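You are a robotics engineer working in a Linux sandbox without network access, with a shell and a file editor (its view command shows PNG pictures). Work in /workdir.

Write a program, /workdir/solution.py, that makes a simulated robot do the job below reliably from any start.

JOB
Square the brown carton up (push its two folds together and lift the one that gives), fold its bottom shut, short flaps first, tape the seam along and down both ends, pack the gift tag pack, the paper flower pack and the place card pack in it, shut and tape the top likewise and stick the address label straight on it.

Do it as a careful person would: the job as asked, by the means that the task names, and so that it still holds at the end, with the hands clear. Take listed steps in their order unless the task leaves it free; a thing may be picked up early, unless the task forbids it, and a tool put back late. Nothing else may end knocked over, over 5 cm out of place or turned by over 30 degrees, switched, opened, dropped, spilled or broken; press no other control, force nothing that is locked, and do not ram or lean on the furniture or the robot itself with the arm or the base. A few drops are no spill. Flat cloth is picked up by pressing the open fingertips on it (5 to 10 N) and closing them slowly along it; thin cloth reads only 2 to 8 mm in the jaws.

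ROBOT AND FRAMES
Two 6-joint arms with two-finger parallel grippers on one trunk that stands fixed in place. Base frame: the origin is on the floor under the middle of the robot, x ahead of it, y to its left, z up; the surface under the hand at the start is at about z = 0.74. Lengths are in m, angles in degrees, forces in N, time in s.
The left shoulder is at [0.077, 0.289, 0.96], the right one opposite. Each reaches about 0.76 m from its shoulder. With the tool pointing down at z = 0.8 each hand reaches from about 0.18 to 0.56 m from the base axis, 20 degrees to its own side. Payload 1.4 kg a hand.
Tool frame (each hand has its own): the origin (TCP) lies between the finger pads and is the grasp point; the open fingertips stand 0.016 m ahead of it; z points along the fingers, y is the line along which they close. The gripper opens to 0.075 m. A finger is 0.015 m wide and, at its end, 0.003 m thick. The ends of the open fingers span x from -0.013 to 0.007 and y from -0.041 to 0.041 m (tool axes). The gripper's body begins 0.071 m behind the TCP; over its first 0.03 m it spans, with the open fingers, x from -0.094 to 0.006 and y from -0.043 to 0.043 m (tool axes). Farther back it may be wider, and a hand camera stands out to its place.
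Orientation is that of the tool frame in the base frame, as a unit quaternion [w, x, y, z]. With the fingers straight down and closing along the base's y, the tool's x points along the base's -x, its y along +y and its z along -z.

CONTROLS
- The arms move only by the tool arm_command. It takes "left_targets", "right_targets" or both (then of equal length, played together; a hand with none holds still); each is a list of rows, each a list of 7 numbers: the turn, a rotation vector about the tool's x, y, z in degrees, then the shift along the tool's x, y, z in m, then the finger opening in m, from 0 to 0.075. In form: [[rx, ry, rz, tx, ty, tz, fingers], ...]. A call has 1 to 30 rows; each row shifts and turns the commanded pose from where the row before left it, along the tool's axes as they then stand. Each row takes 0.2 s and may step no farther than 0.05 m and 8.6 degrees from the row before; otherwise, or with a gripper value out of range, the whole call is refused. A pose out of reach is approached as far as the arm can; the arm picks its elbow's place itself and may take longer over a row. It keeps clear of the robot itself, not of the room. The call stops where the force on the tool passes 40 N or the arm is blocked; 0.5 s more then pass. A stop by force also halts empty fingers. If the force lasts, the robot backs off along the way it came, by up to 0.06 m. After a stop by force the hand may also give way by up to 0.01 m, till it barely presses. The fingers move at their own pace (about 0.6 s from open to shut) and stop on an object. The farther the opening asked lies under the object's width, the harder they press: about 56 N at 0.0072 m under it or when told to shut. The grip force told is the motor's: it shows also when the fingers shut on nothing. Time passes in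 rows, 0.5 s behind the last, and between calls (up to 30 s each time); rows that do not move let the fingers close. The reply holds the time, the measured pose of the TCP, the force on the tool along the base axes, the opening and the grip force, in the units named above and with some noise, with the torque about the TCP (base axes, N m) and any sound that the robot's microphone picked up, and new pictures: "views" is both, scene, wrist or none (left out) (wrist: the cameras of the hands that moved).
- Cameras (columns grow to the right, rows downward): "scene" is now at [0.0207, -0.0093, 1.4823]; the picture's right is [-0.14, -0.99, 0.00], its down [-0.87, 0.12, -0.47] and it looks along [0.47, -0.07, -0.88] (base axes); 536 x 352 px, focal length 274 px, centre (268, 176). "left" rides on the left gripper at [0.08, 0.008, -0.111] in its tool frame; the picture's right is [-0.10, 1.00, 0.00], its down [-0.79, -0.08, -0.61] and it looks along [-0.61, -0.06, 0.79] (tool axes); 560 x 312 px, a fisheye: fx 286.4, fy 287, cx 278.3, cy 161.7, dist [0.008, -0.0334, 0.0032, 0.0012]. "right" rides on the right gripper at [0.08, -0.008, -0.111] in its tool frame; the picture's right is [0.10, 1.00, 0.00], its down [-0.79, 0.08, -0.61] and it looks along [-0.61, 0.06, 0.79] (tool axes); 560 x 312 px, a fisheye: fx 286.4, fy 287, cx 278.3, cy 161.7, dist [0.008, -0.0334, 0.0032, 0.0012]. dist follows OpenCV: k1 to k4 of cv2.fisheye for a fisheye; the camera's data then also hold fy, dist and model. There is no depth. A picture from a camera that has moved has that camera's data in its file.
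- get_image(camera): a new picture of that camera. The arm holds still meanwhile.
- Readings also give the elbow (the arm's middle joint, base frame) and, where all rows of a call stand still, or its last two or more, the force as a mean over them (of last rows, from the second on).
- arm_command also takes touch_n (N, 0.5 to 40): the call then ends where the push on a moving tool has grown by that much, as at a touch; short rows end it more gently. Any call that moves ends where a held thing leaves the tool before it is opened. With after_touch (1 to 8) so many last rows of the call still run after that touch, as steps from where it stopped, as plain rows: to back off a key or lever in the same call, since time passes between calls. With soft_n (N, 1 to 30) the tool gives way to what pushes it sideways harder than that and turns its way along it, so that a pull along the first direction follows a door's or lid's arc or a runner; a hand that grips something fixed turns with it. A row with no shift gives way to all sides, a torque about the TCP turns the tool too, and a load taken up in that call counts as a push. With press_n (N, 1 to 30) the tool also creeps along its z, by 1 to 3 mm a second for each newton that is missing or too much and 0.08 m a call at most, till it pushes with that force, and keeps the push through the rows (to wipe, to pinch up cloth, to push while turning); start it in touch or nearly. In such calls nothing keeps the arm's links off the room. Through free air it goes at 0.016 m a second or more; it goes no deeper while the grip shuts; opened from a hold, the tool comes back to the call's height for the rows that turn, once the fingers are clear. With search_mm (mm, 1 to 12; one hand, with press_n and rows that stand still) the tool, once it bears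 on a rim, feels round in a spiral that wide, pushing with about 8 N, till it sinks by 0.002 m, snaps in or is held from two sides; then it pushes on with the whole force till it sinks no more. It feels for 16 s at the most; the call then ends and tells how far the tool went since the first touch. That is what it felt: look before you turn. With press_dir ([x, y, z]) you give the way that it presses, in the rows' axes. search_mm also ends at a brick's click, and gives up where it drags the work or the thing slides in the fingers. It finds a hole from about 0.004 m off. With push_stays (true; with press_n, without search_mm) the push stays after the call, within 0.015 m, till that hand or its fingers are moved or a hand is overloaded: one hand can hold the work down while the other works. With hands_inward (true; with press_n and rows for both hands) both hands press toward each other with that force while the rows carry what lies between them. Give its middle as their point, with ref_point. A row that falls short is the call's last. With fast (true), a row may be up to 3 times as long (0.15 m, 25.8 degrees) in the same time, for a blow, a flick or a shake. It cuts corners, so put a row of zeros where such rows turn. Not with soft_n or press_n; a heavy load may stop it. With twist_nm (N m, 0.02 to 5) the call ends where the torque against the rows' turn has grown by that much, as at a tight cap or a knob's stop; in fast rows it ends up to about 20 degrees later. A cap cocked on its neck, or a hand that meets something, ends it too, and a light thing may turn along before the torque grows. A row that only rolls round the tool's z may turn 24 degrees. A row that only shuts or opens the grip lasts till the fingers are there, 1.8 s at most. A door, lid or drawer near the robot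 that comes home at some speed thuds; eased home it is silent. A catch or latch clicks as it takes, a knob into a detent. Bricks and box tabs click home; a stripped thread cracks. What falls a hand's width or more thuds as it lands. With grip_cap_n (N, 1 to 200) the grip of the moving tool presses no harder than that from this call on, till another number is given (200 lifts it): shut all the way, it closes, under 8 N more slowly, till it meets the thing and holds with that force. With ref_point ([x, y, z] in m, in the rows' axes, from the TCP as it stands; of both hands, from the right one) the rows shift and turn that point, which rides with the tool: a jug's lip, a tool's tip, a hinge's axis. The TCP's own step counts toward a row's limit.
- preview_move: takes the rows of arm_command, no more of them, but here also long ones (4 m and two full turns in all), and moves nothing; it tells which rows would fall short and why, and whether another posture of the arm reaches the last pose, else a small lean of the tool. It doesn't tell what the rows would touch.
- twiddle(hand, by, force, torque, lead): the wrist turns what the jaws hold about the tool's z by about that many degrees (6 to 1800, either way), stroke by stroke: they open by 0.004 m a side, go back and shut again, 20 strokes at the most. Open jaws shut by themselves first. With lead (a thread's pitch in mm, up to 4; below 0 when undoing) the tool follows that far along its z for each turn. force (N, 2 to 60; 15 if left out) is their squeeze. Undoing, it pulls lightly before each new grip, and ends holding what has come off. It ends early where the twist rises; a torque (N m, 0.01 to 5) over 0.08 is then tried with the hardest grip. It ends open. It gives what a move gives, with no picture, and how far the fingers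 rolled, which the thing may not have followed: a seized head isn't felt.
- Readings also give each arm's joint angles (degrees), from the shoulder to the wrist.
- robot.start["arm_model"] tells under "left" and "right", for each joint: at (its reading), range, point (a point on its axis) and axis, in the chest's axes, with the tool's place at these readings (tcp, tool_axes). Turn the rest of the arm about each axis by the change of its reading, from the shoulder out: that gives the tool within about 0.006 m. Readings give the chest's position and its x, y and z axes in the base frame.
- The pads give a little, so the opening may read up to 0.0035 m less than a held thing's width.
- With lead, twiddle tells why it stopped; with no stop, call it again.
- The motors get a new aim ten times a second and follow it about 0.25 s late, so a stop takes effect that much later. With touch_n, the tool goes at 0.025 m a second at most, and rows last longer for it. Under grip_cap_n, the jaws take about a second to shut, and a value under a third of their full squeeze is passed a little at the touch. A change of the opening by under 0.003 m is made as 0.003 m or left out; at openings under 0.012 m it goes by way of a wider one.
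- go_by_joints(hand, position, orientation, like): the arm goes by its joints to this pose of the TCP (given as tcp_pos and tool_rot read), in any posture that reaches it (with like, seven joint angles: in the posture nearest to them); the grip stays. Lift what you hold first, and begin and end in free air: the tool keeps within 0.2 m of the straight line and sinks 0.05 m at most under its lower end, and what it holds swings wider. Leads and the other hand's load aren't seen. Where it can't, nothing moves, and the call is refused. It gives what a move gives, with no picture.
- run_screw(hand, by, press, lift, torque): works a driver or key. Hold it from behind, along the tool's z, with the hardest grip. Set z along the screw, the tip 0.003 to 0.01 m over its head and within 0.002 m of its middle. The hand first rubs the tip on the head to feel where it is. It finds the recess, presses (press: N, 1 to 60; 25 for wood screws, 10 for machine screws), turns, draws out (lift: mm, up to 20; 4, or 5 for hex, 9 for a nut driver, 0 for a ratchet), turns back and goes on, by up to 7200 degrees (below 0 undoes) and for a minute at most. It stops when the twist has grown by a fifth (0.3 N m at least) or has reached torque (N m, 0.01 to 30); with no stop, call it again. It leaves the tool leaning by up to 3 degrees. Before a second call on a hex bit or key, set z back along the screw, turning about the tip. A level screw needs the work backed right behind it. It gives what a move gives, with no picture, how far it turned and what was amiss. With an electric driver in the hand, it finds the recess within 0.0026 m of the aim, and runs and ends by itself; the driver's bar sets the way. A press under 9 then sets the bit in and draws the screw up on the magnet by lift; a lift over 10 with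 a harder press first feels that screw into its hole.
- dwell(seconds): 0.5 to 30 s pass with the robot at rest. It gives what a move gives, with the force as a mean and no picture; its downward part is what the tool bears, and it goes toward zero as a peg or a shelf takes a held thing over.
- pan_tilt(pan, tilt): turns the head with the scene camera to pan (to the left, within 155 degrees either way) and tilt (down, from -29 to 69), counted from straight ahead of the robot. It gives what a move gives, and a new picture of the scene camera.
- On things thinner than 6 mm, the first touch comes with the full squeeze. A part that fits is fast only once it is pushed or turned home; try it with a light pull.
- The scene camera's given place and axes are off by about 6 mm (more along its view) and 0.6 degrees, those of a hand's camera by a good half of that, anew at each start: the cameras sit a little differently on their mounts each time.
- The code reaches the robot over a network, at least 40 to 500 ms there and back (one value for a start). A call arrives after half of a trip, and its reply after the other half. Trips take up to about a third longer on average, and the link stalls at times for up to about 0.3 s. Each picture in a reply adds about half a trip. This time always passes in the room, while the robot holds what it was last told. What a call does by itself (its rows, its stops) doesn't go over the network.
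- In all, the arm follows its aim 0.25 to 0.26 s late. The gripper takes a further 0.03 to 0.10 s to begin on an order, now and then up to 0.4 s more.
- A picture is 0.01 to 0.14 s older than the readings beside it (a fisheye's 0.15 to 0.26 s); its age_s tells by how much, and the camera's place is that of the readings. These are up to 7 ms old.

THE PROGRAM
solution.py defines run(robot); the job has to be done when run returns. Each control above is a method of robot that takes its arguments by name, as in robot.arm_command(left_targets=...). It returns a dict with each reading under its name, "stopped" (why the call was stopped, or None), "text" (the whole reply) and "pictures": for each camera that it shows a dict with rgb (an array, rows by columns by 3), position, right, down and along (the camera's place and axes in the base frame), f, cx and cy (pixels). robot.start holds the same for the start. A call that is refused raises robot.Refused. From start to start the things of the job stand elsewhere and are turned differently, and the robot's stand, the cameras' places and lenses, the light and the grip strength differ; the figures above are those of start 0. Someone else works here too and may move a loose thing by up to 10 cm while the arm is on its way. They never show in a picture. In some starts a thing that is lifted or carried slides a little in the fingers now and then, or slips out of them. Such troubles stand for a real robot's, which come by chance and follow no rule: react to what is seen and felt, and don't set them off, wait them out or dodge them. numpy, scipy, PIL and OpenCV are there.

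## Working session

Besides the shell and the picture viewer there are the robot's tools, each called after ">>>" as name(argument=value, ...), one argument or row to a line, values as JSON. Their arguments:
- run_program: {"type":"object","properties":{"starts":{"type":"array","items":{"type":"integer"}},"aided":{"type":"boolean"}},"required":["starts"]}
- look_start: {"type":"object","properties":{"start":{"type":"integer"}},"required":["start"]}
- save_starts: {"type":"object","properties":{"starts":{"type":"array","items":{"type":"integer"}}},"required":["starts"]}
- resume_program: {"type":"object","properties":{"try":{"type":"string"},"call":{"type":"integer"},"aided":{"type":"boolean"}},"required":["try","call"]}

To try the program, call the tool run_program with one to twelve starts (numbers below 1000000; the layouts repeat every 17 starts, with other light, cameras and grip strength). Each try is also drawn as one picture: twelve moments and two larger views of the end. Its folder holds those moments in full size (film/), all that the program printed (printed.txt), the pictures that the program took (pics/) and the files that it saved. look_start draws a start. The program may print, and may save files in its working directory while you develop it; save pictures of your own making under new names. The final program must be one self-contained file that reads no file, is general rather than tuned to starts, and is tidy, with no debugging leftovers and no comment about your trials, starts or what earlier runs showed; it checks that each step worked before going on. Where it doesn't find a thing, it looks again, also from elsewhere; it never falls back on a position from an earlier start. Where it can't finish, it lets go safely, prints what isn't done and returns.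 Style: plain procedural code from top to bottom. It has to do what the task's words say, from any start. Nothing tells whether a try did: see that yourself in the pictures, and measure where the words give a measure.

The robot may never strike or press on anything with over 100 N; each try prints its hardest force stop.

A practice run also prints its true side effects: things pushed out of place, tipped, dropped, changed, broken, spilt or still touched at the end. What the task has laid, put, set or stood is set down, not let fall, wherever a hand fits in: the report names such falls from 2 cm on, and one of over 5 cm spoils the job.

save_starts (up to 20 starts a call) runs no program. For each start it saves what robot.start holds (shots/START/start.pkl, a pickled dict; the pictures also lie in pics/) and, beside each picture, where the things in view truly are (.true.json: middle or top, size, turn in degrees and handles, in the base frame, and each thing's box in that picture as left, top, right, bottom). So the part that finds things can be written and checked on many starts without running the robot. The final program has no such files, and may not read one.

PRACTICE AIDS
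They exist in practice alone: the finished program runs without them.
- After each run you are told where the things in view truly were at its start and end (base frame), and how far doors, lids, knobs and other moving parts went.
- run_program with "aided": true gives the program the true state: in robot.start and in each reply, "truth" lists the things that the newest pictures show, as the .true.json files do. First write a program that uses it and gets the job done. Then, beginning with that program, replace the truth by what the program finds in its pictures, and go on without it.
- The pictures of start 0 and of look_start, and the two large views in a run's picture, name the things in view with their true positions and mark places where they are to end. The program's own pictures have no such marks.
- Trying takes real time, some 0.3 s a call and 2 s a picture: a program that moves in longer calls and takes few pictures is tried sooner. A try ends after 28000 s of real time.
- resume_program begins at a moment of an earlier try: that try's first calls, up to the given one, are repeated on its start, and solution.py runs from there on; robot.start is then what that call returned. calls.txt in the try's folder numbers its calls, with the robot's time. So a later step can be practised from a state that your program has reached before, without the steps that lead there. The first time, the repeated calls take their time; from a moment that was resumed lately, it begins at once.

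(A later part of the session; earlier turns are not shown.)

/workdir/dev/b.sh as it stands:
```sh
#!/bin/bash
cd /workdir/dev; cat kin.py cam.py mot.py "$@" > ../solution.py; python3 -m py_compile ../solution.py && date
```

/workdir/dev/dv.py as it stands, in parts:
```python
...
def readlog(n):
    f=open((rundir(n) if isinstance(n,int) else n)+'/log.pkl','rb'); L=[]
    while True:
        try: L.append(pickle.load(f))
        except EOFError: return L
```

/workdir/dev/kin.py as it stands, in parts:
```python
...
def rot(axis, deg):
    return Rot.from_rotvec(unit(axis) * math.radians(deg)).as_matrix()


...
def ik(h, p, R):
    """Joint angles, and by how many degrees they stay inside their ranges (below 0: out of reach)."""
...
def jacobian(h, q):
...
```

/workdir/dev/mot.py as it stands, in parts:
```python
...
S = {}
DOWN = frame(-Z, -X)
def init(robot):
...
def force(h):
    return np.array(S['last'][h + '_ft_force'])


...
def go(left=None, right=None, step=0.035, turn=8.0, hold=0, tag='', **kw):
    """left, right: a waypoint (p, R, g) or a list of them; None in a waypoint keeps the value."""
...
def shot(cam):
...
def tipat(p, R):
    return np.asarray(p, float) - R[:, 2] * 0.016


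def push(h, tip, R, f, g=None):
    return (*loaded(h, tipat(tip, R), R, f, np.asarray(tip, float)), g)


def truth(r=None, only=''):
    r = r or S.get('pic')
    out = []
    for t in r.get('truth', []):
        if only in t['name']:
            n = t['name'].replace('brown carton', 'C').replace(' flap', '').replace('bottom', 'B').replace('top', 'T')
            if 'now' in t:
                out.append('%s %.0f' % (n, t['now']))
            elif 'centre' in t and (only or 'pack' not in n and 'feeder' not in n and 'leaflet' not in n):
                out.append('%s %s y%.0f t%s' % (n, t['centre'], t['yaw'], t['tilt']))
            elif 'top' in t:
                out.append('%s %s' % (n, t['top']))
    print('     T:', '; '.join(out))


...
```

>>> run_program(
  starts=[0],
  aided=true,
)

```text
start 0: the program ran to its end; ended at 18 s after 10 calls; force stops 6, the hardest at 50 N; side effects: none; picture: runs/010_start0/film.png
truly, at the start (base frame, m): brown carton middle [0.417, -0.15, 0.742], turned -90.0 degrees; gift tag pack middle [0.37, 0.026, 0.752], turned 28.0 degrees; brown carton inside top [0.377, -0.15, 0.818], turned -90.0 degrees; paper flower pack middle [0.328, 0.137, 0.757], turned -158.0 degrees; place card pack middle [0.443, 0.137, 0.755], turned -147.0 degrees; address label middle [0.544, 0.1, 0.815], turned -90.0 degrees; brown carton front bottom flap middle [0.333, -0.15, 0.742], turned to 0.0 degrees (shut 90.0, open 0.0); brown carton left bottom flap middle [0.337, -0.115, 0.748], turned to 0.0 degrees (shut 90.0, open 0.0); brown carton back bottom flap middle [0.333, -0.3, 0.751], turned to 0.0 degrees (shut 90.0, open 0.0); brown carton left wall middle [0.417, -0.115, 0.748], turned to 2.0 degrees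 (shut 90.0, open 0.0); brown carton back wall middle [0.417, -0.3, 0.751], turned to 178.0 degrees (shut 90.0, open 0.0); brown carton front top flap middle [0.501, -0.15, 0.742], turned to 0.0 degrees (shut 90.0, open 0.0); brown carton left top flap middle [0.497, -0.115, 0.748], turned to 0.0 degrees (shut 90.0, open 0.0); brown carton back top flap middle [0.501, -0.3, 0.751], turned to 0.0 degrees (shut 90.0, open 0.0); label feeder middle [0.577, 0.1, 0.777], turned -90.0 degrees; blue tape gun middle [0.457, -0.515, 0.769], turned 0.0 degrees
truly, at the end (base frame, m): brown carton middle [0.419, -0.137, 0.742], turned -90.0 degrees; gift tag pack middle [0.37, 0.026, 0.752], turned 28.0 degrees; brown carton inside top [0.38, -0.137, 0.818], turned -90.0 degrees; paper flower pack middle [0.328, 0.137, 0.757], turned -158.0 degrees; place card pack middle [0.443, 0.137, 0.755], turned -147.0 degrees; address label middle [0.544, 0.1, 0.815], turned -90.0 degrees; brown carton left wall middle [0.419, -0.101, 0.748], turned to 2.0 degrees (shut 90.0, open 0.0); brown carton right wall middle [0.42, -0.322, 0.744], turned to 2.0 degrees (shut 90.0, open 0.0); brown carton back wall middle [0.42, -0.286, 0.751], turned to 178.0 degrees (shut 90.0, open 0.0); brown carton right bottom flap middle [0.34, -0.322, 0.744], turned to -0.1 degrees (shut 90.0, open 0.0); brown carton left bottom flap middle [0.339, -0.102, 0.748], turned to 0.0 degrees (shut 90.0, open 0.0); brown carton back bottom flap middle [0.336, -0.287, 0.751], turned to 0.1 degrees (shut 90.0, open 0.0); brown carton left top flap middle [0.499, -0.101, 0.748], turned to 0.0 degrees (shut 90.0, open 0.0); brown carton back top flap middle [0.504, -0.286, 0.751], turned to 0.1 degrees (shut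 90.0, open 0.0); brown carton front bottom flap middle [0.336, -0.137, 0.742], turned to 0.0 degrees (shut 90.0, open 0.0); brown carton front top flap middle [0.503, -0.136, 0.742], turned to 0.1 degrees (shut 90.0, open 0.0)
truly, parts that move: brown carton front bottom flap turns from 90 (shut) to 0 (open) degrees: 0 at the start, 0 to 0 on the way, 0 at the end; brown carton left bottom flap turns from 90 (shut) to 0 (open) degrees: 0 at the start, 0 to 0 on the way, 0 at the end; brown carton back bottom flap turns from 90 (shut) to 0 (open) degrees: 0 at the start, 0 to 0.1 on the way, 0.1 at the end; brown carton left wall turns from 90 (shut) to 0 (open) degrees: 2 at the start, 2 to 2 on the way, 2 at the end; brown carton back wall turns from 90 (shut) to 0 (open) degrees: 178 at the start, 178 to 178 on the way, 178 at the end; brown carton front top flap turns from 90 (shut) to 0 (open) degrees: 0 at the start, 0 to 0.1 on the way, 0.1 at the end; brown carton left top flap turns from 90 (shut) to 0 (open) degrees: 0 at the start, 0 to 0 on the way, 0 at the end; brown carton back top flap turns from 90 (shut) to 0 (open) degrees: 0 at the start, 0 to 0.1 on the way, 0.1 at the end
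-1.  0.] F [-1.9, -1.4, 4.4] g 0.0 42.9
     stopped in row 6 (left hand): the force on the tool passed its limit at 44 N (the readings are from after the stop); the commanded pose is now the measured one
#4 t8  r [ 0.405 -0.415  0.755] e [  8. -36.  -1.] [-10.  -1.   0.] F [-7.0, -15.8, 22.9] g 0.0 43.3
#5 t10  r [ 0.406 -0.403  0.784] e [ 11. -35. -16.] [-11.  -3.   1.] F [0.4, -10.5, -0.2] g 0.0 42.9
#6 t11 f12 l [ 0.408 -0.026  0.76 ] e [31. -1. 33.] [-2. -6.  2.] F [-1.4, 6.6, 19.5] g 0.0 0.2
#6 t11 f12 r [ 0.409 -0.409  0.778] e [ 10. -43. -33.] [-18.  -7.   3.] F [2.5, -2.5, -1.9] g 0.0 42.8
     stopped in row 6 (left hand): the force on the tool passed its limit at 50 N (the readings are from after the stop); the commanded pose is now the measured one
     T: C left wall 2; C right wall 2; C back wall 178
#7 t13 f16 l [ 0.408 -0.026  0.76 ] e [29. 11. 28.] [ 1. -5.  3.] F [-2.5, 7.3, 15.8] g 0.0 0.4
#7 t13 f16 r [ 0.401 -0.372  0.807] e [  7. -21. -11.] [-7. -3.  1.] F [1.5, -1.3, -1.0] g 0.0 43.4
     stopped in row 7 (left hand): the force on the tool passed its limit at 46 N (the readings are from after the stop); the commanded pose is now the measured one
     T: C right wall 2; C left wall 2; C back wall 178
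#8 t15 f20 l [ 0.408 -0.026  0.761] e [27. 24. 22.] [ 4. -5.  3.] F [-2.1, 5.5, 14.6] g 0.0002 0.5
#8 t15 f20 r [ 0.397 -0.354  0.815] e [  6. -17.  -9.] [-6. -3.  1.] F [4.1, -3.0, -2.6] g 0.0 43.3
     stopped in row 5 (left hand): the force on the tool passed its limit at 50 N (the readings are from after the stop); the commanded pose is now the measured one
     T: C right wall 2; C left wall 2; C back wall 178
#9 t16 f24 l [ 0.408 -0.027  0.761] e [26. 36. 15.] [ 8. -5.  4.] F [-2.7, 5.9, 13.9] g 0.0002 0.1
#9 t16 f24 r [ 0.391 -0.337  0.824] e [  4. -13.  -7.] [-3. -2.  0.] F [1.3, -1.4, -0.8] g 0.0 43.3
     stopped in row 5 (left hand): the force on the tool passed its limit at 45 N (the readings are from after the stop); the commanded pose is now the measured one
     T: C left wall 2; C right wall 2; C back wall 178
#10 t18 f28 l [ 0.408 -0.027  0.761] e [26. 48.  8.] [11. -5.  4.] F [-0.7, 4.3, 9.9] g 0.0002 0.3
#10 t18 f28 r [ 0.388 -0.327  0.83 ] e [  4. -14.  -8.] [-4. -3.  1.] F [-0.5, 0.3, -0.3] g 0.0 43.5
     stopped in row 5 (left hand): the force on the tool passed its limit at 43 N (the readings are from after the stop); the commanded pose is now the measured one
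     T: C left wall 2; C right wall 2; C back wall 178
```

```bash
cd /workdir/dev; ./v.py last 3 1 1 3:; python3 - <<'E'
exec(open('/workdir/dev/dv.py').read())
np.set_printoptions(precision=2)
for n,k,tag,cmd,r,_ in readlog(10):
    for h in cmd or []:
        qc,_=ik(h,cmd[h][0],cmd[h][1]); q=np.array(r[h+'_joint angles'])[[0,1,3,4,5,6]]
        tau=-jacobian(h,q).T@np.r_[r[h+'_ft_force'],r[h+'_ft_torque']]
        if n>2: print(n,h[0],'dq',qc-q,'tau',tau)
E
```

```text
/workdir/runs/010_start0 8 (1680, 704)
3 l dq [0.97 3.72 0.74 2.58 0.49 0.14] tau [ 1.34  2.77  2.12  0.81 -0.27 -0.06]
3 r dq [ 0.2   0.77  0.77 -1.07  0.86  0.29] tau [ 0.71  1.3   0.37 -0.26 -0.13  0.01]
4 r dq [ 0.99  0.78  0.99  2.5  -7.88  2.55] tau [ 6.19  7.82  4.26  0.05 -1.84  0.44]
5 r dq [ 0.68  0.11 -0.07  6.2  -8.02  2.45] tau [ 3.57  0.99  2.14  1.33 -1.64  0.52]
6 l dq [ 1.44  3.9   0.91  0.44 -2.19  0.78] tau [ 1.86  7.67  3.11  0.23 -0.03 -0.03]
6 r dq [  0.48   4.24  -4.72  15.67 -12.55   0.65] tau [ 0.55  0.1   1.07  0.96 -0.31  0.24]
7 l dq [ 1.75  3.81  0.54 -1.39 -4.29  1.26] tau [ 1.69  5.79  1.66 -0.31 -0.13  0.13]
7 r dq [ 0.9   1.43  0.06  5.04 -4.69 -0.42] tau [ 0.34 -0.04  0.49  0.42 -0.05  0.05]
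8 l dq [ 1.96  3.61  0.38 -3.31 -6.28  1.93] tau [ 1.24  5.45  1.81 -0.17 -0.07  0.05]
8 r dq [ 0.83  1.13  0.24  4.31 -3.72 -0.8 ] tau [ 0.76 -0.01  1.34  1.14 -0.13  0.18]
9 l dq [ 2.28  3.42  0.32 -5.44 -8.38  2.9 ] tau [ 1.16  5.03  1.38 -0.37 -0.04  0.08]
9 r dq [ 0.95  0.62  0.23  2.88 -2.25 -0.17] tau [ 0.41  0.04  0.49  0.38 -0.04  0.07]
10 l dq [  2.39   3.23   0.36  -7.76 -10.88   3.68] tau [ 1.32  3.77  1.34 -0.06 -0.26  0.03]
10 r dq [ 1.07  0.51  0.81  2.75 -2.58  0.16] tau [-0.11 -0.17 -0.2  -0.05 -0.04  0.02]
```

View /workdir/pics/a.png

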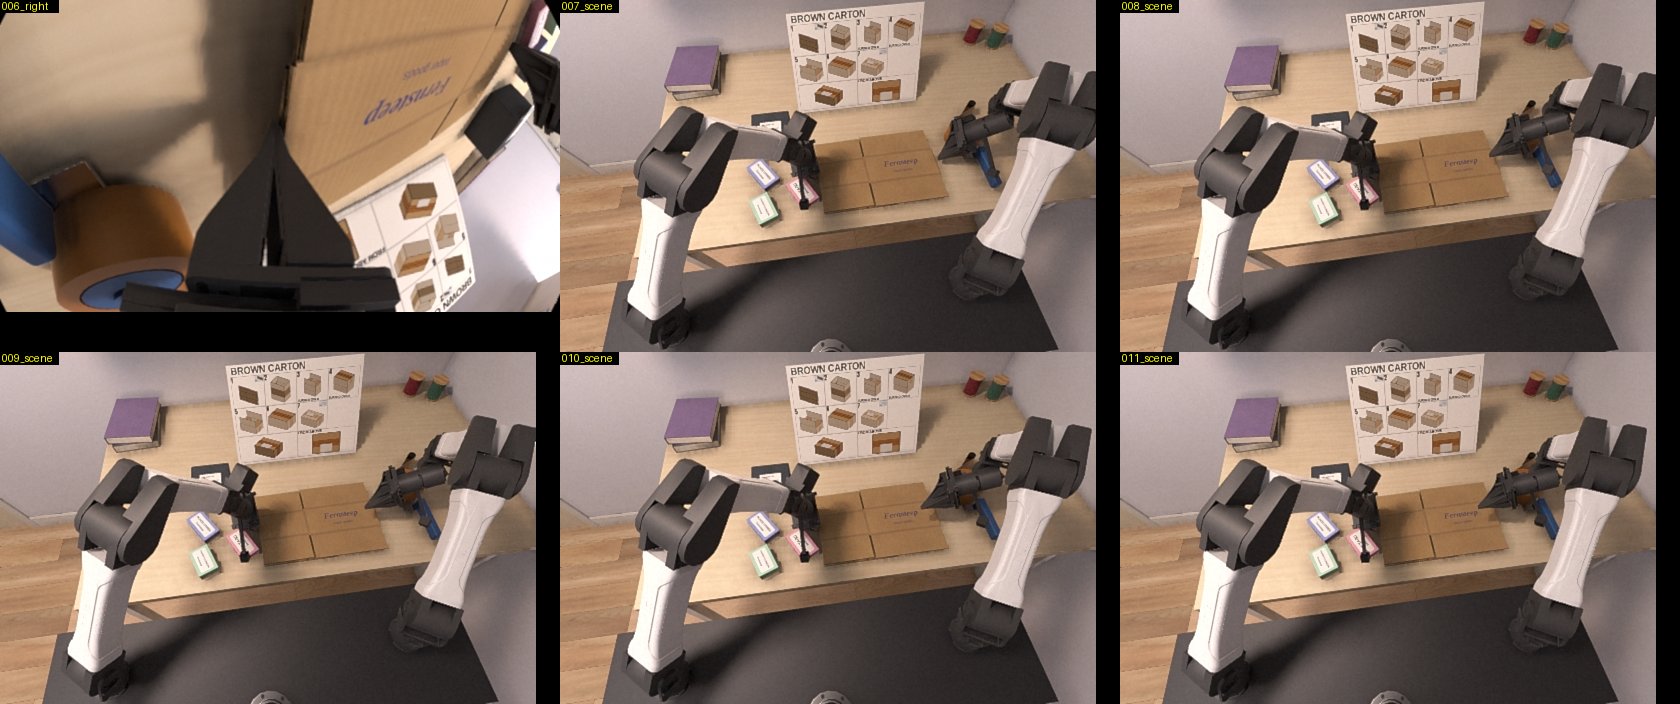

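```bash
cd /workdir/dev; sed -i 's/^KP = .*/KP = np.array([320., 350., 280., 12., 12., 12.])/' kin.py; 
cat > e4.py <<'E'
def run(robot):
    init(robot)
    RL = rot(X, -25) @ rot(Y, -20) @ DOWN
    RR = rot(X, 18) @ rot(Y, -20) @ DOWN
    x = 0.417
    go(left=(tipat([x, -0.033, 0.80], RL), RL, 0.0), right=(tipat([x, -0.420, 0.82], RR), RR, 0.0))
    go(left=(tipat([x, -0.033, 0.75], RL), RL, 0.0), right=(tipat([x, -0.420, 0.75], RR), RR, 0.0), step=0.02)
    go(left=push('left', [x, -0.033, 0.745], RL, [0, -2, -8]), right=push('right', [x, -0.418, 0.742], RR, [0, 0, -2]), step=0.01)
    go(right=push('right', [x, -0.405, 0.742], RR, [0, 6, -1]), step=0.01)
    R2 = rot(X, 35) @ rot(Y, -20) @ DOWN
    go(right=push('right', [x, -0.403, 0.77], rot(X, 5) @ RR, [0, 10, -0.5]), step=0.01)
    for f in (13, 16, 20, 24, 28):
        go(left=push('left', [x, -0.033, 0.745], RL, [0, -f * 0.5, -10]), right=push('right', [x, -0.401, 0.775], R2, [0, f, -f * 0.08]), step=0.01, hold=2, views='scene', tag='f%d' % f)
        truth(S['last'], 'wall')
E
./b.sh e4.py
```

```text
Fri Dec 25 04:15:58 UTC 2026
```

>>> run_program(
  starts=[0],
  aided=true,
)

```text
start 0: the program ran to its end; ended at 15 s after 10 calls; force stops 0; side effects: order carton is still touched; order carton right is still touched; picture: runs/011_start0/film.png
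truly, at the start (base frame, m): brown carton middle [0.417, -0.15, 0.742], turned -90.0 degrees; gift tag pack middle [0.37, 0.026, 0.752], turned 28.0 degrees; brown carton inside top [0.377, -0.15, 0.818], turned -90.0 degrees; paper flower pack middle [0.328, 0.137, 0.757], turned -158.0 degrees; place card pack middle [0.443, 0.137, 0.755], turned -147.0 degrees; address label middle [0.544, 0.1, 0.815], turned -90.0 degrees; brown carton front bottom flap middle [0.333, -0.15, 0.742], turned to 0.0 degrees (shut 90.0, open 0.0); brown carton left bottom flap middle [0.337, -0.115, 0.748], turned to 0.0 degrees (shut 90.0, open 0.0); brown carton back bottom flap middle [0.333, -0.3, 0.751], turned to 0.0 degrees (shut 90.0, open 0.0); brown carton left wall middle [0.417, -0.115, 0.748], turned to 2.0 degrees (shut 90.0, open 0.0); brown carton back wall middle [0.417, -0.3, 0.751], turned to 178.0 degrees (shut 90.0, open 0.0); brown carton front top flap middle [0.501, -0.15, 0.742], turned to 0.0 degrees (shut 90.0, open 0.0); brown carton left top flap middle [0.497, -0.115, 0.748], turned to 0.0 degrees (shut 90.0, open 0.0); brown carton back top flap middle [0.501, -0.3, 0.751], turned to 0.0 degrees (shut 90.0, open 0.0); label feeder middle [0.577, 0.1, 0.777], turned -90.0 degrees; blue tape gun middle [0.457, -0.515, 0.769], turned 0.0 degrees
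truly, at the end (base frame, m): brown carton middle [0.418, -0.133, 0.754], turned -90.0 degrees; gift tag pack middle [0.37, 0.026, 0.752], turned 28.0 degrees; brown carton inside top [0.378, -0.124, 0.83], turned -90.0 degrees; paper flower pack middle [0.328, 0.137, 0.757], turned -158.0 degrees; place card pack middle [0.443, 0.137, 0.755], turned -147.0 degrees; address label middle [0.544, 0.1, 0.815], turned -90.0 degrees; brown carton left wall middle [0.418, -0.097, 0.757], turned to 2.0 degrees (shut 90.0, open 0.0); brown carton right wall middle [0.417, -0.317, 0.777], turned to 2.0 degrees (shut 90.0, open 0.0); brown carton left bottom flap middle [0.338, -0.097, 0.756], turned to 0.0 degrees (shut 90.0, open 0.0); brown carton right bottom flap middle [0.337, -0.316, 0.777], turned to -0.0 degrees (shut 90.0, open 0.0); brown carton left top flap middle [0.498, -0.098, 0.757], turned to 0.0 degrees (shut 90.0, open 0.0); brown carton back wall middle [0.417, -0.281, 0.78], turned to 178.0 degrees (shut 90.0, open 0.0); blue tape gun middle [0.457, -0.515, 0.769], turned 0.0 degrees; brown carton front bottom flap middle [0.334, -0.133, 0.754], turned to 0.0 degrees (shut 90.0, open 0.0); brown carton back bottom flap middle [0.333, -0.281, 0.78], turned to 0.0 degrees (shut 90.0, open 0.0); brown carton front top flap middle [0.502, -0.133, 0.754], turned to 0.0 degrees (shut 90.0, open 0.0)
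truly, parts that move: brown carton front bottom flap turns from 90 (shut) to 0 (open) degrees: 0 at the start, 0 to 0 on the way, 0 at the end; brown carton left bottom flap turns from 90 (shut) to 0 (open) degrees: 0 at the start, 0 to 0 on the way, 0 at the end; brown carton back bottom flap turns from 90 (shut) to 0 (open) degrees: 0 at the start, 0 to 0 on the way, 0 at the end; brown carton left wall turns from 90 (shut) to 0 (open) degrees: 2 at the start, 2 to 2 on the way, 2 at the end; brown carton back wall turns from 90 (shut) to 0 (open) degrees: 178 at the start, 178 to 178 on the way, 178 at the end; brown carton front top flap turns from 90 (shut) to 0 (open) degrees: 0 at the start, 0 to 0 on the way, 0 at the end; brown carton left top flap turns from 90 (shut) to 0 (open) degrees: 0 at the start, 0 to 0 on the way, 0 at the end; brown carton back top flap turns from 90 (shut) to 0 (open) degrees: 0 at the start, 0 to 0 on the way, 0 at the end
#1 t2  l [ 0.412 -0.026  0.814] e [-0.  1. -0.] [ 0. -0.  0.] F [-2.1, 1.4, 2.0] g 0.0 43.0
#1 t2  r [ 0.41  -0.426  0.833] e [-2. -2. -1.] [-0.  0.  0.] F [-3.3, 3.0, 1.1] g 0.0 43.0
#2 t4  l [ 0.412 -0.025  0.763] e [ 0.  1. -0.] [ 0. -0.  0.] F [-0.7, 0.0, 0.7] g 0.0 43.0
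#2 t4  r [ 0.411 -0.426  0.765] e [-1. -1.  1.] [-0.  0.  0.] F [-0.2, 0.2, 1.2] g 0.0 43.3
#3 t5  l [ 0.409 -0.026  0.76 ] e [ 9. -8. 12.] [-3. -2. -0.] F [1.4, 3.7, 13.9] g 0.0 43.1
#3 t5  r [ 0.411 -0.425  0.757] e [ 1. -1.  3.] [0. 0. 0.] F [-3.2, 0.1, 4.3] g 0.0 42.6
#4 t6  r [ 0.409 -0.407  0.758] e [  7. -18.  -2.] [-5. -1.  0.] F [-1.3, -7.8, 3.3] g 0.0 43.1
#5 t8  r [ 0.409 -0.406  0.783] e [ 10. -30. -11.] [-9. -2.  1.] F [-0.2, -10.1, -0.6] g 0.0 43.4
#6 t9 f13 l [ 0.408 -0.027  0.76 ] e [8. 2. 7.] [ 0. -1.  1.] F [-1.5, 9.1, 14.9] g 0.0 43.3
#6 t9 f13 r [ 0.407 -0.406  0.791] e [ 10. -33. -15.] [-10.  -3.   1.] F [-1.0, -12.9, 1.0] g 0.0 43.1
     T: C left wall 2; C back wall 178
#7 t10 f16 l [ 0.408 -0.027  0.761] e [7. 7. 4.] [ 1. -1.  1.] F [0.7, 8.7, 14.0] g 0.0 42.4
#7 t10 f16 r [ 0.407 -0.405  0.791] e [ 12. -40. -19.] [-13.  -5.   2.] F [0.7, -17.6, 1.1] g 0.0 43.1
     T: C left wall 2; C back wall 178
#8 t12 f20 l [ 0.408 -0.028  0.761] e [ 5. 13.  1.] [ 3. -1.  1.] F [1.6, 10.4, 15.5] g 0.0 42.4
#8 t12 f20 r [ 0.406 -0.404  0.791] e [ 16. -48. -27.] [-16.  -6.   3.] F [-2.1, -19.1, 3.2] g 0.0 43.1
     T: C left wall 2; C back wall 178
#9 t13 f24 l [ 0.408 -0.028  0.761] e [ 4. 21. -4.] [ 5. -0.  2.] F [-2.1, 15.2, 15.9] g 0.0 41.8
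#9 t13 f24 r [ 0.404 -0.4    0.79 ] e [ 16. -54. -35.] [-18.  -7.   3.] F [0.5, -23.0, 1.4] g 0.0 42.7
     T: C left wall 2; C back wall 178
#10 t14 f28 l [ 0.408 -0.028  0.761] e [ 3. 27. -8.] [ 7. -0.  2.] F [0.2, 15.4, 18.1] g 0.0 42.1
#10 t14 f28 r [ 0.404 -0.398  0.792] e [ 20. -60. -42.] [-21.  -8.   4.] F [-2.0, -25.9, 3.4] g 0.0 42.7
     T: C left wall 2; C back wall 178
```

```bash
cd /workdir/dev; ./v.py last 3 1 :; cat > dq.py <<'E'
import sys
exec(open('/workdir/dev/dv.py').read())
np.set_printoptions(precision=2)
for n,k,tag,cmd,r,_ in readlog(int(sys.argv[1])):
    for h in cmd or []:
        qc,_=ik(h,cmd[h][0],cmd[h][1]); q=np.array(r[h+'_joint angles'])[[0,1,3,4,5,6]]
        tau=-jacobian(h,q).T@np.r_[r[h+'_ft_force'],r[h+'_ft_torque']]
        if n>2: print(n,h[0],'dq',qc-q,'tau',tau)
E
python3 dq.py 11
```

```text
/workdir/runs/011_start0 5 (1608, 704)
3 l dq [ 0.24  0.98 -0.07  2.37  1.1  -0.28] tau [ 1.75  5.97  3.25  0.92  0.04 -0.14]
3 r dq [ 0.1  -0.06  0.84 -1.11  0.2   0.4 ] tau [ 0.32  0.93 -0.37 -0.66  0.05 -0.02]
4 r dq [ 0.25  0.23  0.47  2.01 -3.85  1.57] tau [ 2.8   1.63  1.57  0.58 -1.02  0.36]
5 r dq [ 0.5   0.03  0.34  4.71 -7.    2.02] tau [ 3.54  0.67  1.73  1.12 -1.64  0.48]
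6 l dq [ 0.53  0.83  0.32 -0.27 -0.81  0.4 ] tau [ 2.64  5.39  1.41 -0.15 -0.17  0.1 ]
6 r dq [ 0.77  0.47  0.72  5.34 -7.44  2.3 ] tau [ 4.59  1.36  2.35  1.24 -1.61  0.45]
7 l dq [ 0.62  0.9  -0.05 -0.87 -1.41  0.68] tau [ 3.26  5.24  1.81  0.08 -0.46  0.06]
7 r dq [ 1.06  0.73  0.45  7.21 -8.58  3.09] tau [ 6.02  2.01  3.77  2.03 -1.97  0.59]
8 l dq [ 0.75  0.86 -0.05 -2.11 -2.62  1.06] tau [ 4.11  5.87  2.12  0.16 -0.67  0.14]
8 r dq [  1.21   0.42   1.02   8.93 -10.61   4.14] tau [ 6.9   2.41  3.47  1.56 -2.19  0.51]
9 l dq [ 0.68  0.72  0.25 -4.25 -4.23  1.65] tau [ 4.61  4.97  0.01 -1.03 -0.8   0.3 ]
9 r dq [  1.37   0.6    0.5   11.05 -12.64   4.49] tau [ 7.84  2.64  4.86  2.62 -2.69  0.81]
10 l dq [ 0.91  0.87 -0.15 -5.19 -5.43  2.13] tau [ 5.43  6.15  1.13 -0.6  -1.07  0.3 ]
10 r dq [  1.63   0.28   1.37  12.18 -14.17   5.34] tau [ 9.11  3.21  4.94  2.42 -3.    0.87]
```

View /workdir/pics/a.png

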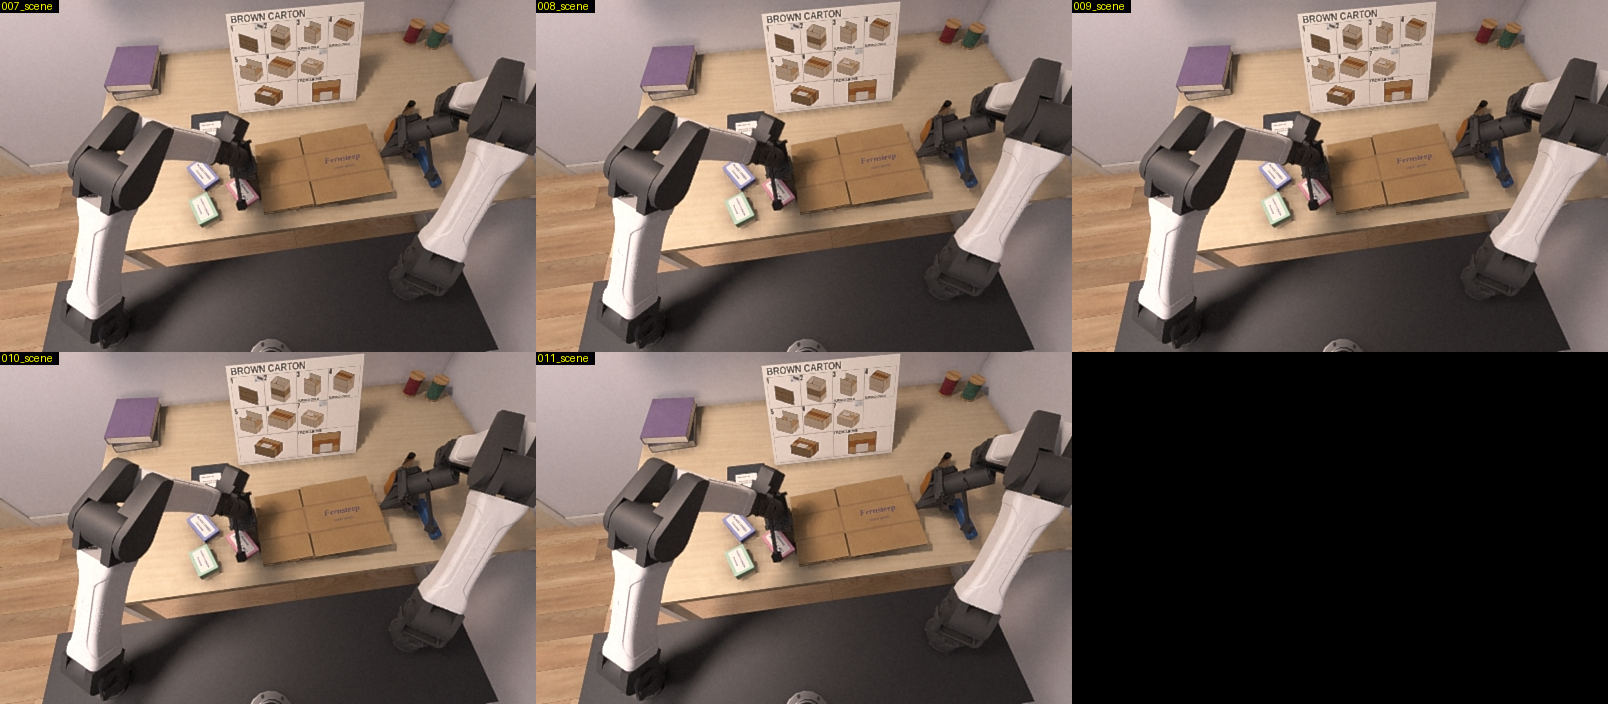

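```bash
cd /workdir/dev; sed -i "s/out.append('%s %.0f' % (n, t\['now'\]))/out.append('%s %.1f' % (n, t['now']))/" mot.py
cat > e4.py <<'E'
def wall_angle():
    r = shot('scene')
    a = [t['now'] if 'back' not in t['name'] else 180 - t['now'] for t in r['truth'] if t['name'].endswith('wall')]
    return a[0] if a else -1


def run(robot):
    init(robot)
    P = rot(Y, -20) @ DOWN
    RL = rot(X, -20) @ P
    RR = rot(X, 19) @ P
    x = 0.417
    go(left=(tipat([x, -0.036, 0.80], RL), RL, 0.0), right=(tipat([x, -0.420, 0.82], RR), RR, 0.0))
    go(left=(tipat([x, -0.034, 0.75], RL), RL, 0.0), right=(tipat([x, -0.420, 0.75], RR), RR, 0.0), step=0.02)
    go(left=push('left', [x, -0.034, 0.745], RL, [0, -2, -6]), right=push('right', [x, -0.418, 0.742], RR, [0, 0, -2]), step=0.01)
    go(right=push('right', [x, -0.405, 0.742], RR, [0, 6, -1]), step=0.01)
    f = 28
    res = []
    for tl, tr, z in ((20, 19, 0.743), (20, 19, 0.75), (20, 19, 0.765), (20, 12, 0.765), (20, 3, 0.765), (10, 3, 0.765), (10, 19, 0.765), (30, 19, 0.765), (30, 8, 0.765), (40, 8, 0.765), (40, 19, 0.765), (40, 30, 0.765)):
        go(left=push('left', [x, -0.034, 0.745], rot(X, -tl) @ P, [0, -f * 0.7, -9]), right=push('right', [x, -0.392, z], rot(X, tr) @ P, [0, f, -f * 0.04]), step=0.012, turn=4)
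        a = wall_angle()
        res.append((tl, tr, z, a, round(force('right')[1])))
        if a > 10:
            break
    print('\n' * 3, res)
E
./b.sh e4.py
```

```text
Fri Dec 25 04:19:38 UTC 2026
```

>>> run_program(
  starts=[0],
  aided=true,
)

```text
start 0: the program ran to its end; ended at 16 s after 18 calls; force stops 0; side effects: order carton right is still touched; order carton left is still touched; picture: runs/012_start0/film.png
truly, at the start (base frame, m): brown carton middle [0.417, -0.15, 0.742], turned -90.0 degrees; gift tag pack middle [0.37, 0.026, 0.752], turned 28.0 degrees; brown carton inside top [0.377, -0.15, 0.818], turned -90.0 degrees; paper flower pack middle [0.328, 0.137, 0.757], turned -158.0 degrees; place card pack middle [0.443, 0.137, 0.755], turned -147.0 degrees; address label middle [0.544, 0.1, 0.815], turned -90.0 degrees; brown carton front bottom flap middle [0.333, -0.15, 0.742], turned to 0.0 degrees (shut 90.0, open 0.0); brown carton left bottom flap middle [0.337, -0.115, 0.748], turned to 0.0 degrees (shut 90.0, open 0.0); brown carton back bottom flap middle [0.333, -0.3, 0.751], turned to 0.0 degrees (shut 90.0, open 0.0); brown carton left wall middle [0.417, -0.115, 0.748], turned to 2.0 degrees (shut 90.0, open 0.0); brown carton back wall middle [0.417, -0.3, 0.751], turned to 178.0 degrees (shut 90.0, open 0.0); brown carton front top flap middle [0.501, -0.15, 0.742], turned to 0.0 degrees (shut 90.0, open 0.0); brown carton left top flap middle [0.497, -0.115, 0.748], turned to 0.0 degrees (shut 90.0, open 0.0); brown carton back top flap middle [0.501, -0.3, 0.751], turned to 0.0 degrees (shut 90.0, open 0.0); label feeder middle [0.577, 0.1, 0.777], turned -90.0 degrees; blue tape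 gun middle [0.457, -0.515, 0.769], turned 0.0 degrees
truly, at the end (base frame, m): brown carton middle [0.418, -0.133, 0.742], turned -90.0 degrees; gift tag pack middle [0.37, 0.026, 0.752], turned 28.0 degrees; brown carton inside top [0.378, -0.133, 0.819], turned -90.0 degrees; paper flower pack middle [0.328, 0.137, 0.757], turned -158.0 degrees; place card pack middle [0.443, 0.137, 0.755], turned -147.0 degrees; address label middle [0.544, 0.1, 0.815], turned -90.0 degrees; brown carton left wall middle [0.418, -0.096, 0.76], turned to 10.7 degrees (shut 90.0, open 0.0); brown carton right wall middle [0.417, -0.317, 0.756], turned to 10.7 degrees (shut 90.0, open 0.0); brown carton left bottom flap middle [0.338, -0.096, 0.76], turned to -0.1 degrees (shut 90.0, open 0.0); brown carton right bottom flap middle [0.337, -0.317, 0.756], turned to 0.4 degrees (shut 90.0, open 0.0); brown carton left top flap middle [0.498, -0.097, 0.76], turned to -0.0 degrees (shut 90.0, open 0.0); brown carton back wall middle [0.417, -0.28, 0.773], turned to 169.3 degrees (shut 90.0, open 0.0); blue tape gun middle [0.457, -0.515, 0.769], turned 0.0 degrees; brown carton front bottom flap middle [0.334, -0.133, 0.742], turned to 0.5 degrees (shut 90.0, open 0.0); brown carton back bottom flap middle [0.333, -0.28, 0.773], turned to -0.0 degrees (shut 90.0, open 0.0); brown carton front top flap middle [0.501, -0.133, 0.742], turned to 0.0 degrees (shut 90.0, open 0.0)
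truly, parts that move: brown carton front bottom flap turns from 90 (shut) to 0 (open) degrees: 0 at the start, 0 to 0.5 on the way, 0.5 at the end; brown carton left bottom flap turns from 90 (shut) to 0 (open) degrees: 0 at the start, -0.1 to 0 on the way, -0.1 at the end; brown carton back bottom flap turns from 90 (shut) to 0 (open) degrees: 0 at the start, 0 to 0 on the way, -0 at the end; brown carton left wall turns from 90 (shut) to 0 (open) degrees: 2 at the start, 2 to 10.7 on the way, 10.7 at the end; brown carton back wall turns from 90 (shut) to 0 (open) degrees: 178 at the start, 169.3 to 178 on the way, 169.3 at the end; brown carton front top flap turns from 90 (shut) to 0 (open) degrees: 0 at the start, 0 to 0 on the way, 0 at the end; brown carton left top flap turns from 90 (shut) to 0 (open) degrees: 0 at the start, 0 to 0 on the way, -0 at the end; brown carton back top flap turns from 90 (shut) to 0 (open) degrees: 0 at the start, 0 to 0 on the way, -0 at the end
#1 t2  l [ 0.411 -0.031  0.813] e [-1. -0. -1.] [0. 0. 0.] F [3.4, -2.6, -0.9] g 0.0 43.0
#1 t2  r [ 0.409 -0.426  0.834] e [-2. -2. -1.] [-0.  0. -0.] F [2.2, -0.5, 0.6] g 0.0 43.0
#2 t4  l [ 0.412 -0.028  0.764] e [1. 1. 0.] [ 0. -0.  0.] F [-0.4, -0.5, 0.7] g 0.0 43.0
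#2 t4  r [ 0.411 -0.425  0.765] e [-1. -0.  1.] [-0.  0.  0.] F [-2.1, 0.9, 1.6] g 0.0 43.3
#3 t5  l [ 0.409 -0.028  0.761] e [ 5. -3.  7.] [-1. -1.  0.] F [-0.5, 3.7, 9.9] g 0.0 43.2
#3 t5  r [ 0.41  -0.424  0.757] e [ 0. -0.  3.] [ 0. -0. -0.] F [0.7, -3.2, 4.4] g 0.0 42.5
#4 t6  r [ 0.41  -0.407  0.757] e [  7. -18.  -2.] [-5. -1.  0.] F [-2.8, -8.2, 3.5] g 0.0 42.7
#5 t8  l [ 0.408 -0.03   0.762] e [ -3.  54. -25.] [15.  1.  3.] F [-2.8, 25.0, 14.6] g 0.0 42.1
#5 t8  r [ 0.409 -0.394  0.758] e [ 32. -84. -34.] [-26.  -9.   3.] F [1.5, -32.1, -1.1] g 0.0 42.6
#6 pic scene
#7 t9  l [ 0.409 -0.03   0.762] e [ -3.  54. -25.] [15.  1.  3.] F [-3.6, 25.2, 15.9] g 0.0 43.0
#7 t9  r [ 0.409 -0.394  0.764] e [ 33. -84. -35.] [-26.  -9.   3.] F [0.9, -31.0, -0.7] g 0.0 43.1
#8 pic scene
#9 t10  l [ 0.409 -0.03   0.762] e [ -3.  54. -25.] [15.  1.  3.] F [-3.3, 24.6, 16.2] g 0.0 42.0
#9 t10  r [ 0.408 -0.393  0.78 ] e [ 31. -83. -35.] [-26.  -9.   3.] F [-0.5, -27.8, 1.0] g 0.0 42.2
#10 pic scene
#11 t12  l [ 0.409 -0.03   0.762] e [ -3.  54. -25.] [15.  1.  3.] F [-2.9, 24.5, 16.5] g 0.0 41.9
#11 t12  r [ 0.41  -0.392  0.781] e [ 32. -87. -26.] [-26.  -8.   2.] F [0.5, -30.0, 0.6] g 0.0 42.9
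#12 pic scene
#13 t13  l [ 0.409 -0.03   0.762] e [ -3.  54. -25.] [15.  1.  3.] F [-2.3, 24.2, 15.1] g 0.0 42.4
#13 t13  r [ 0.41  -0.388  0.781] e [ 29. -87. -13.] [-25.  -7.   1.] F [-0.4, -30.4, 3.2] g 0.0 42.2
#14 pic scene
#15 t14  l [ 0.409 -0.034  0.762] e [ -8.  68. -25.] [18.  2.  2.] F [-3.9, 24.7, 14.7] g 0.0 42.4
#15 t14  r [ 0.41  -0.389  0.781] e [ 29. -87. -13.] [-25.  -7.   1.] F [0.3, -29.9, 2.8] g 0.0 41.9
#16 pic scene
#17 t16  l [ 0.409 -0.034  0.762] e [ -8.  68. -25.] [18.  2.  2.] F [-3.0, 24.1, 15.3] g 0.0 42.6
#17 t16  r [ 0.406 -0.393  0.78 ] e [ 29. -83. -34.] [-26.  -8.   3.] F [-0.1, -27.8, 2.2] g 0.0 42.3
#18 pic scene



 [(20, 19, 0.743, 2.0, -32), (20, 19, 0.75, 2.0, -31), (20, 19, 0.765, 2.0, -28), (20, 12, 0.765, 2.0, -30), (20, 3, 0.765, 9.5, -30), (10, 3, 0.765, 9.5, -30), (10, 19, 0.765, 10.7, -28)]
```

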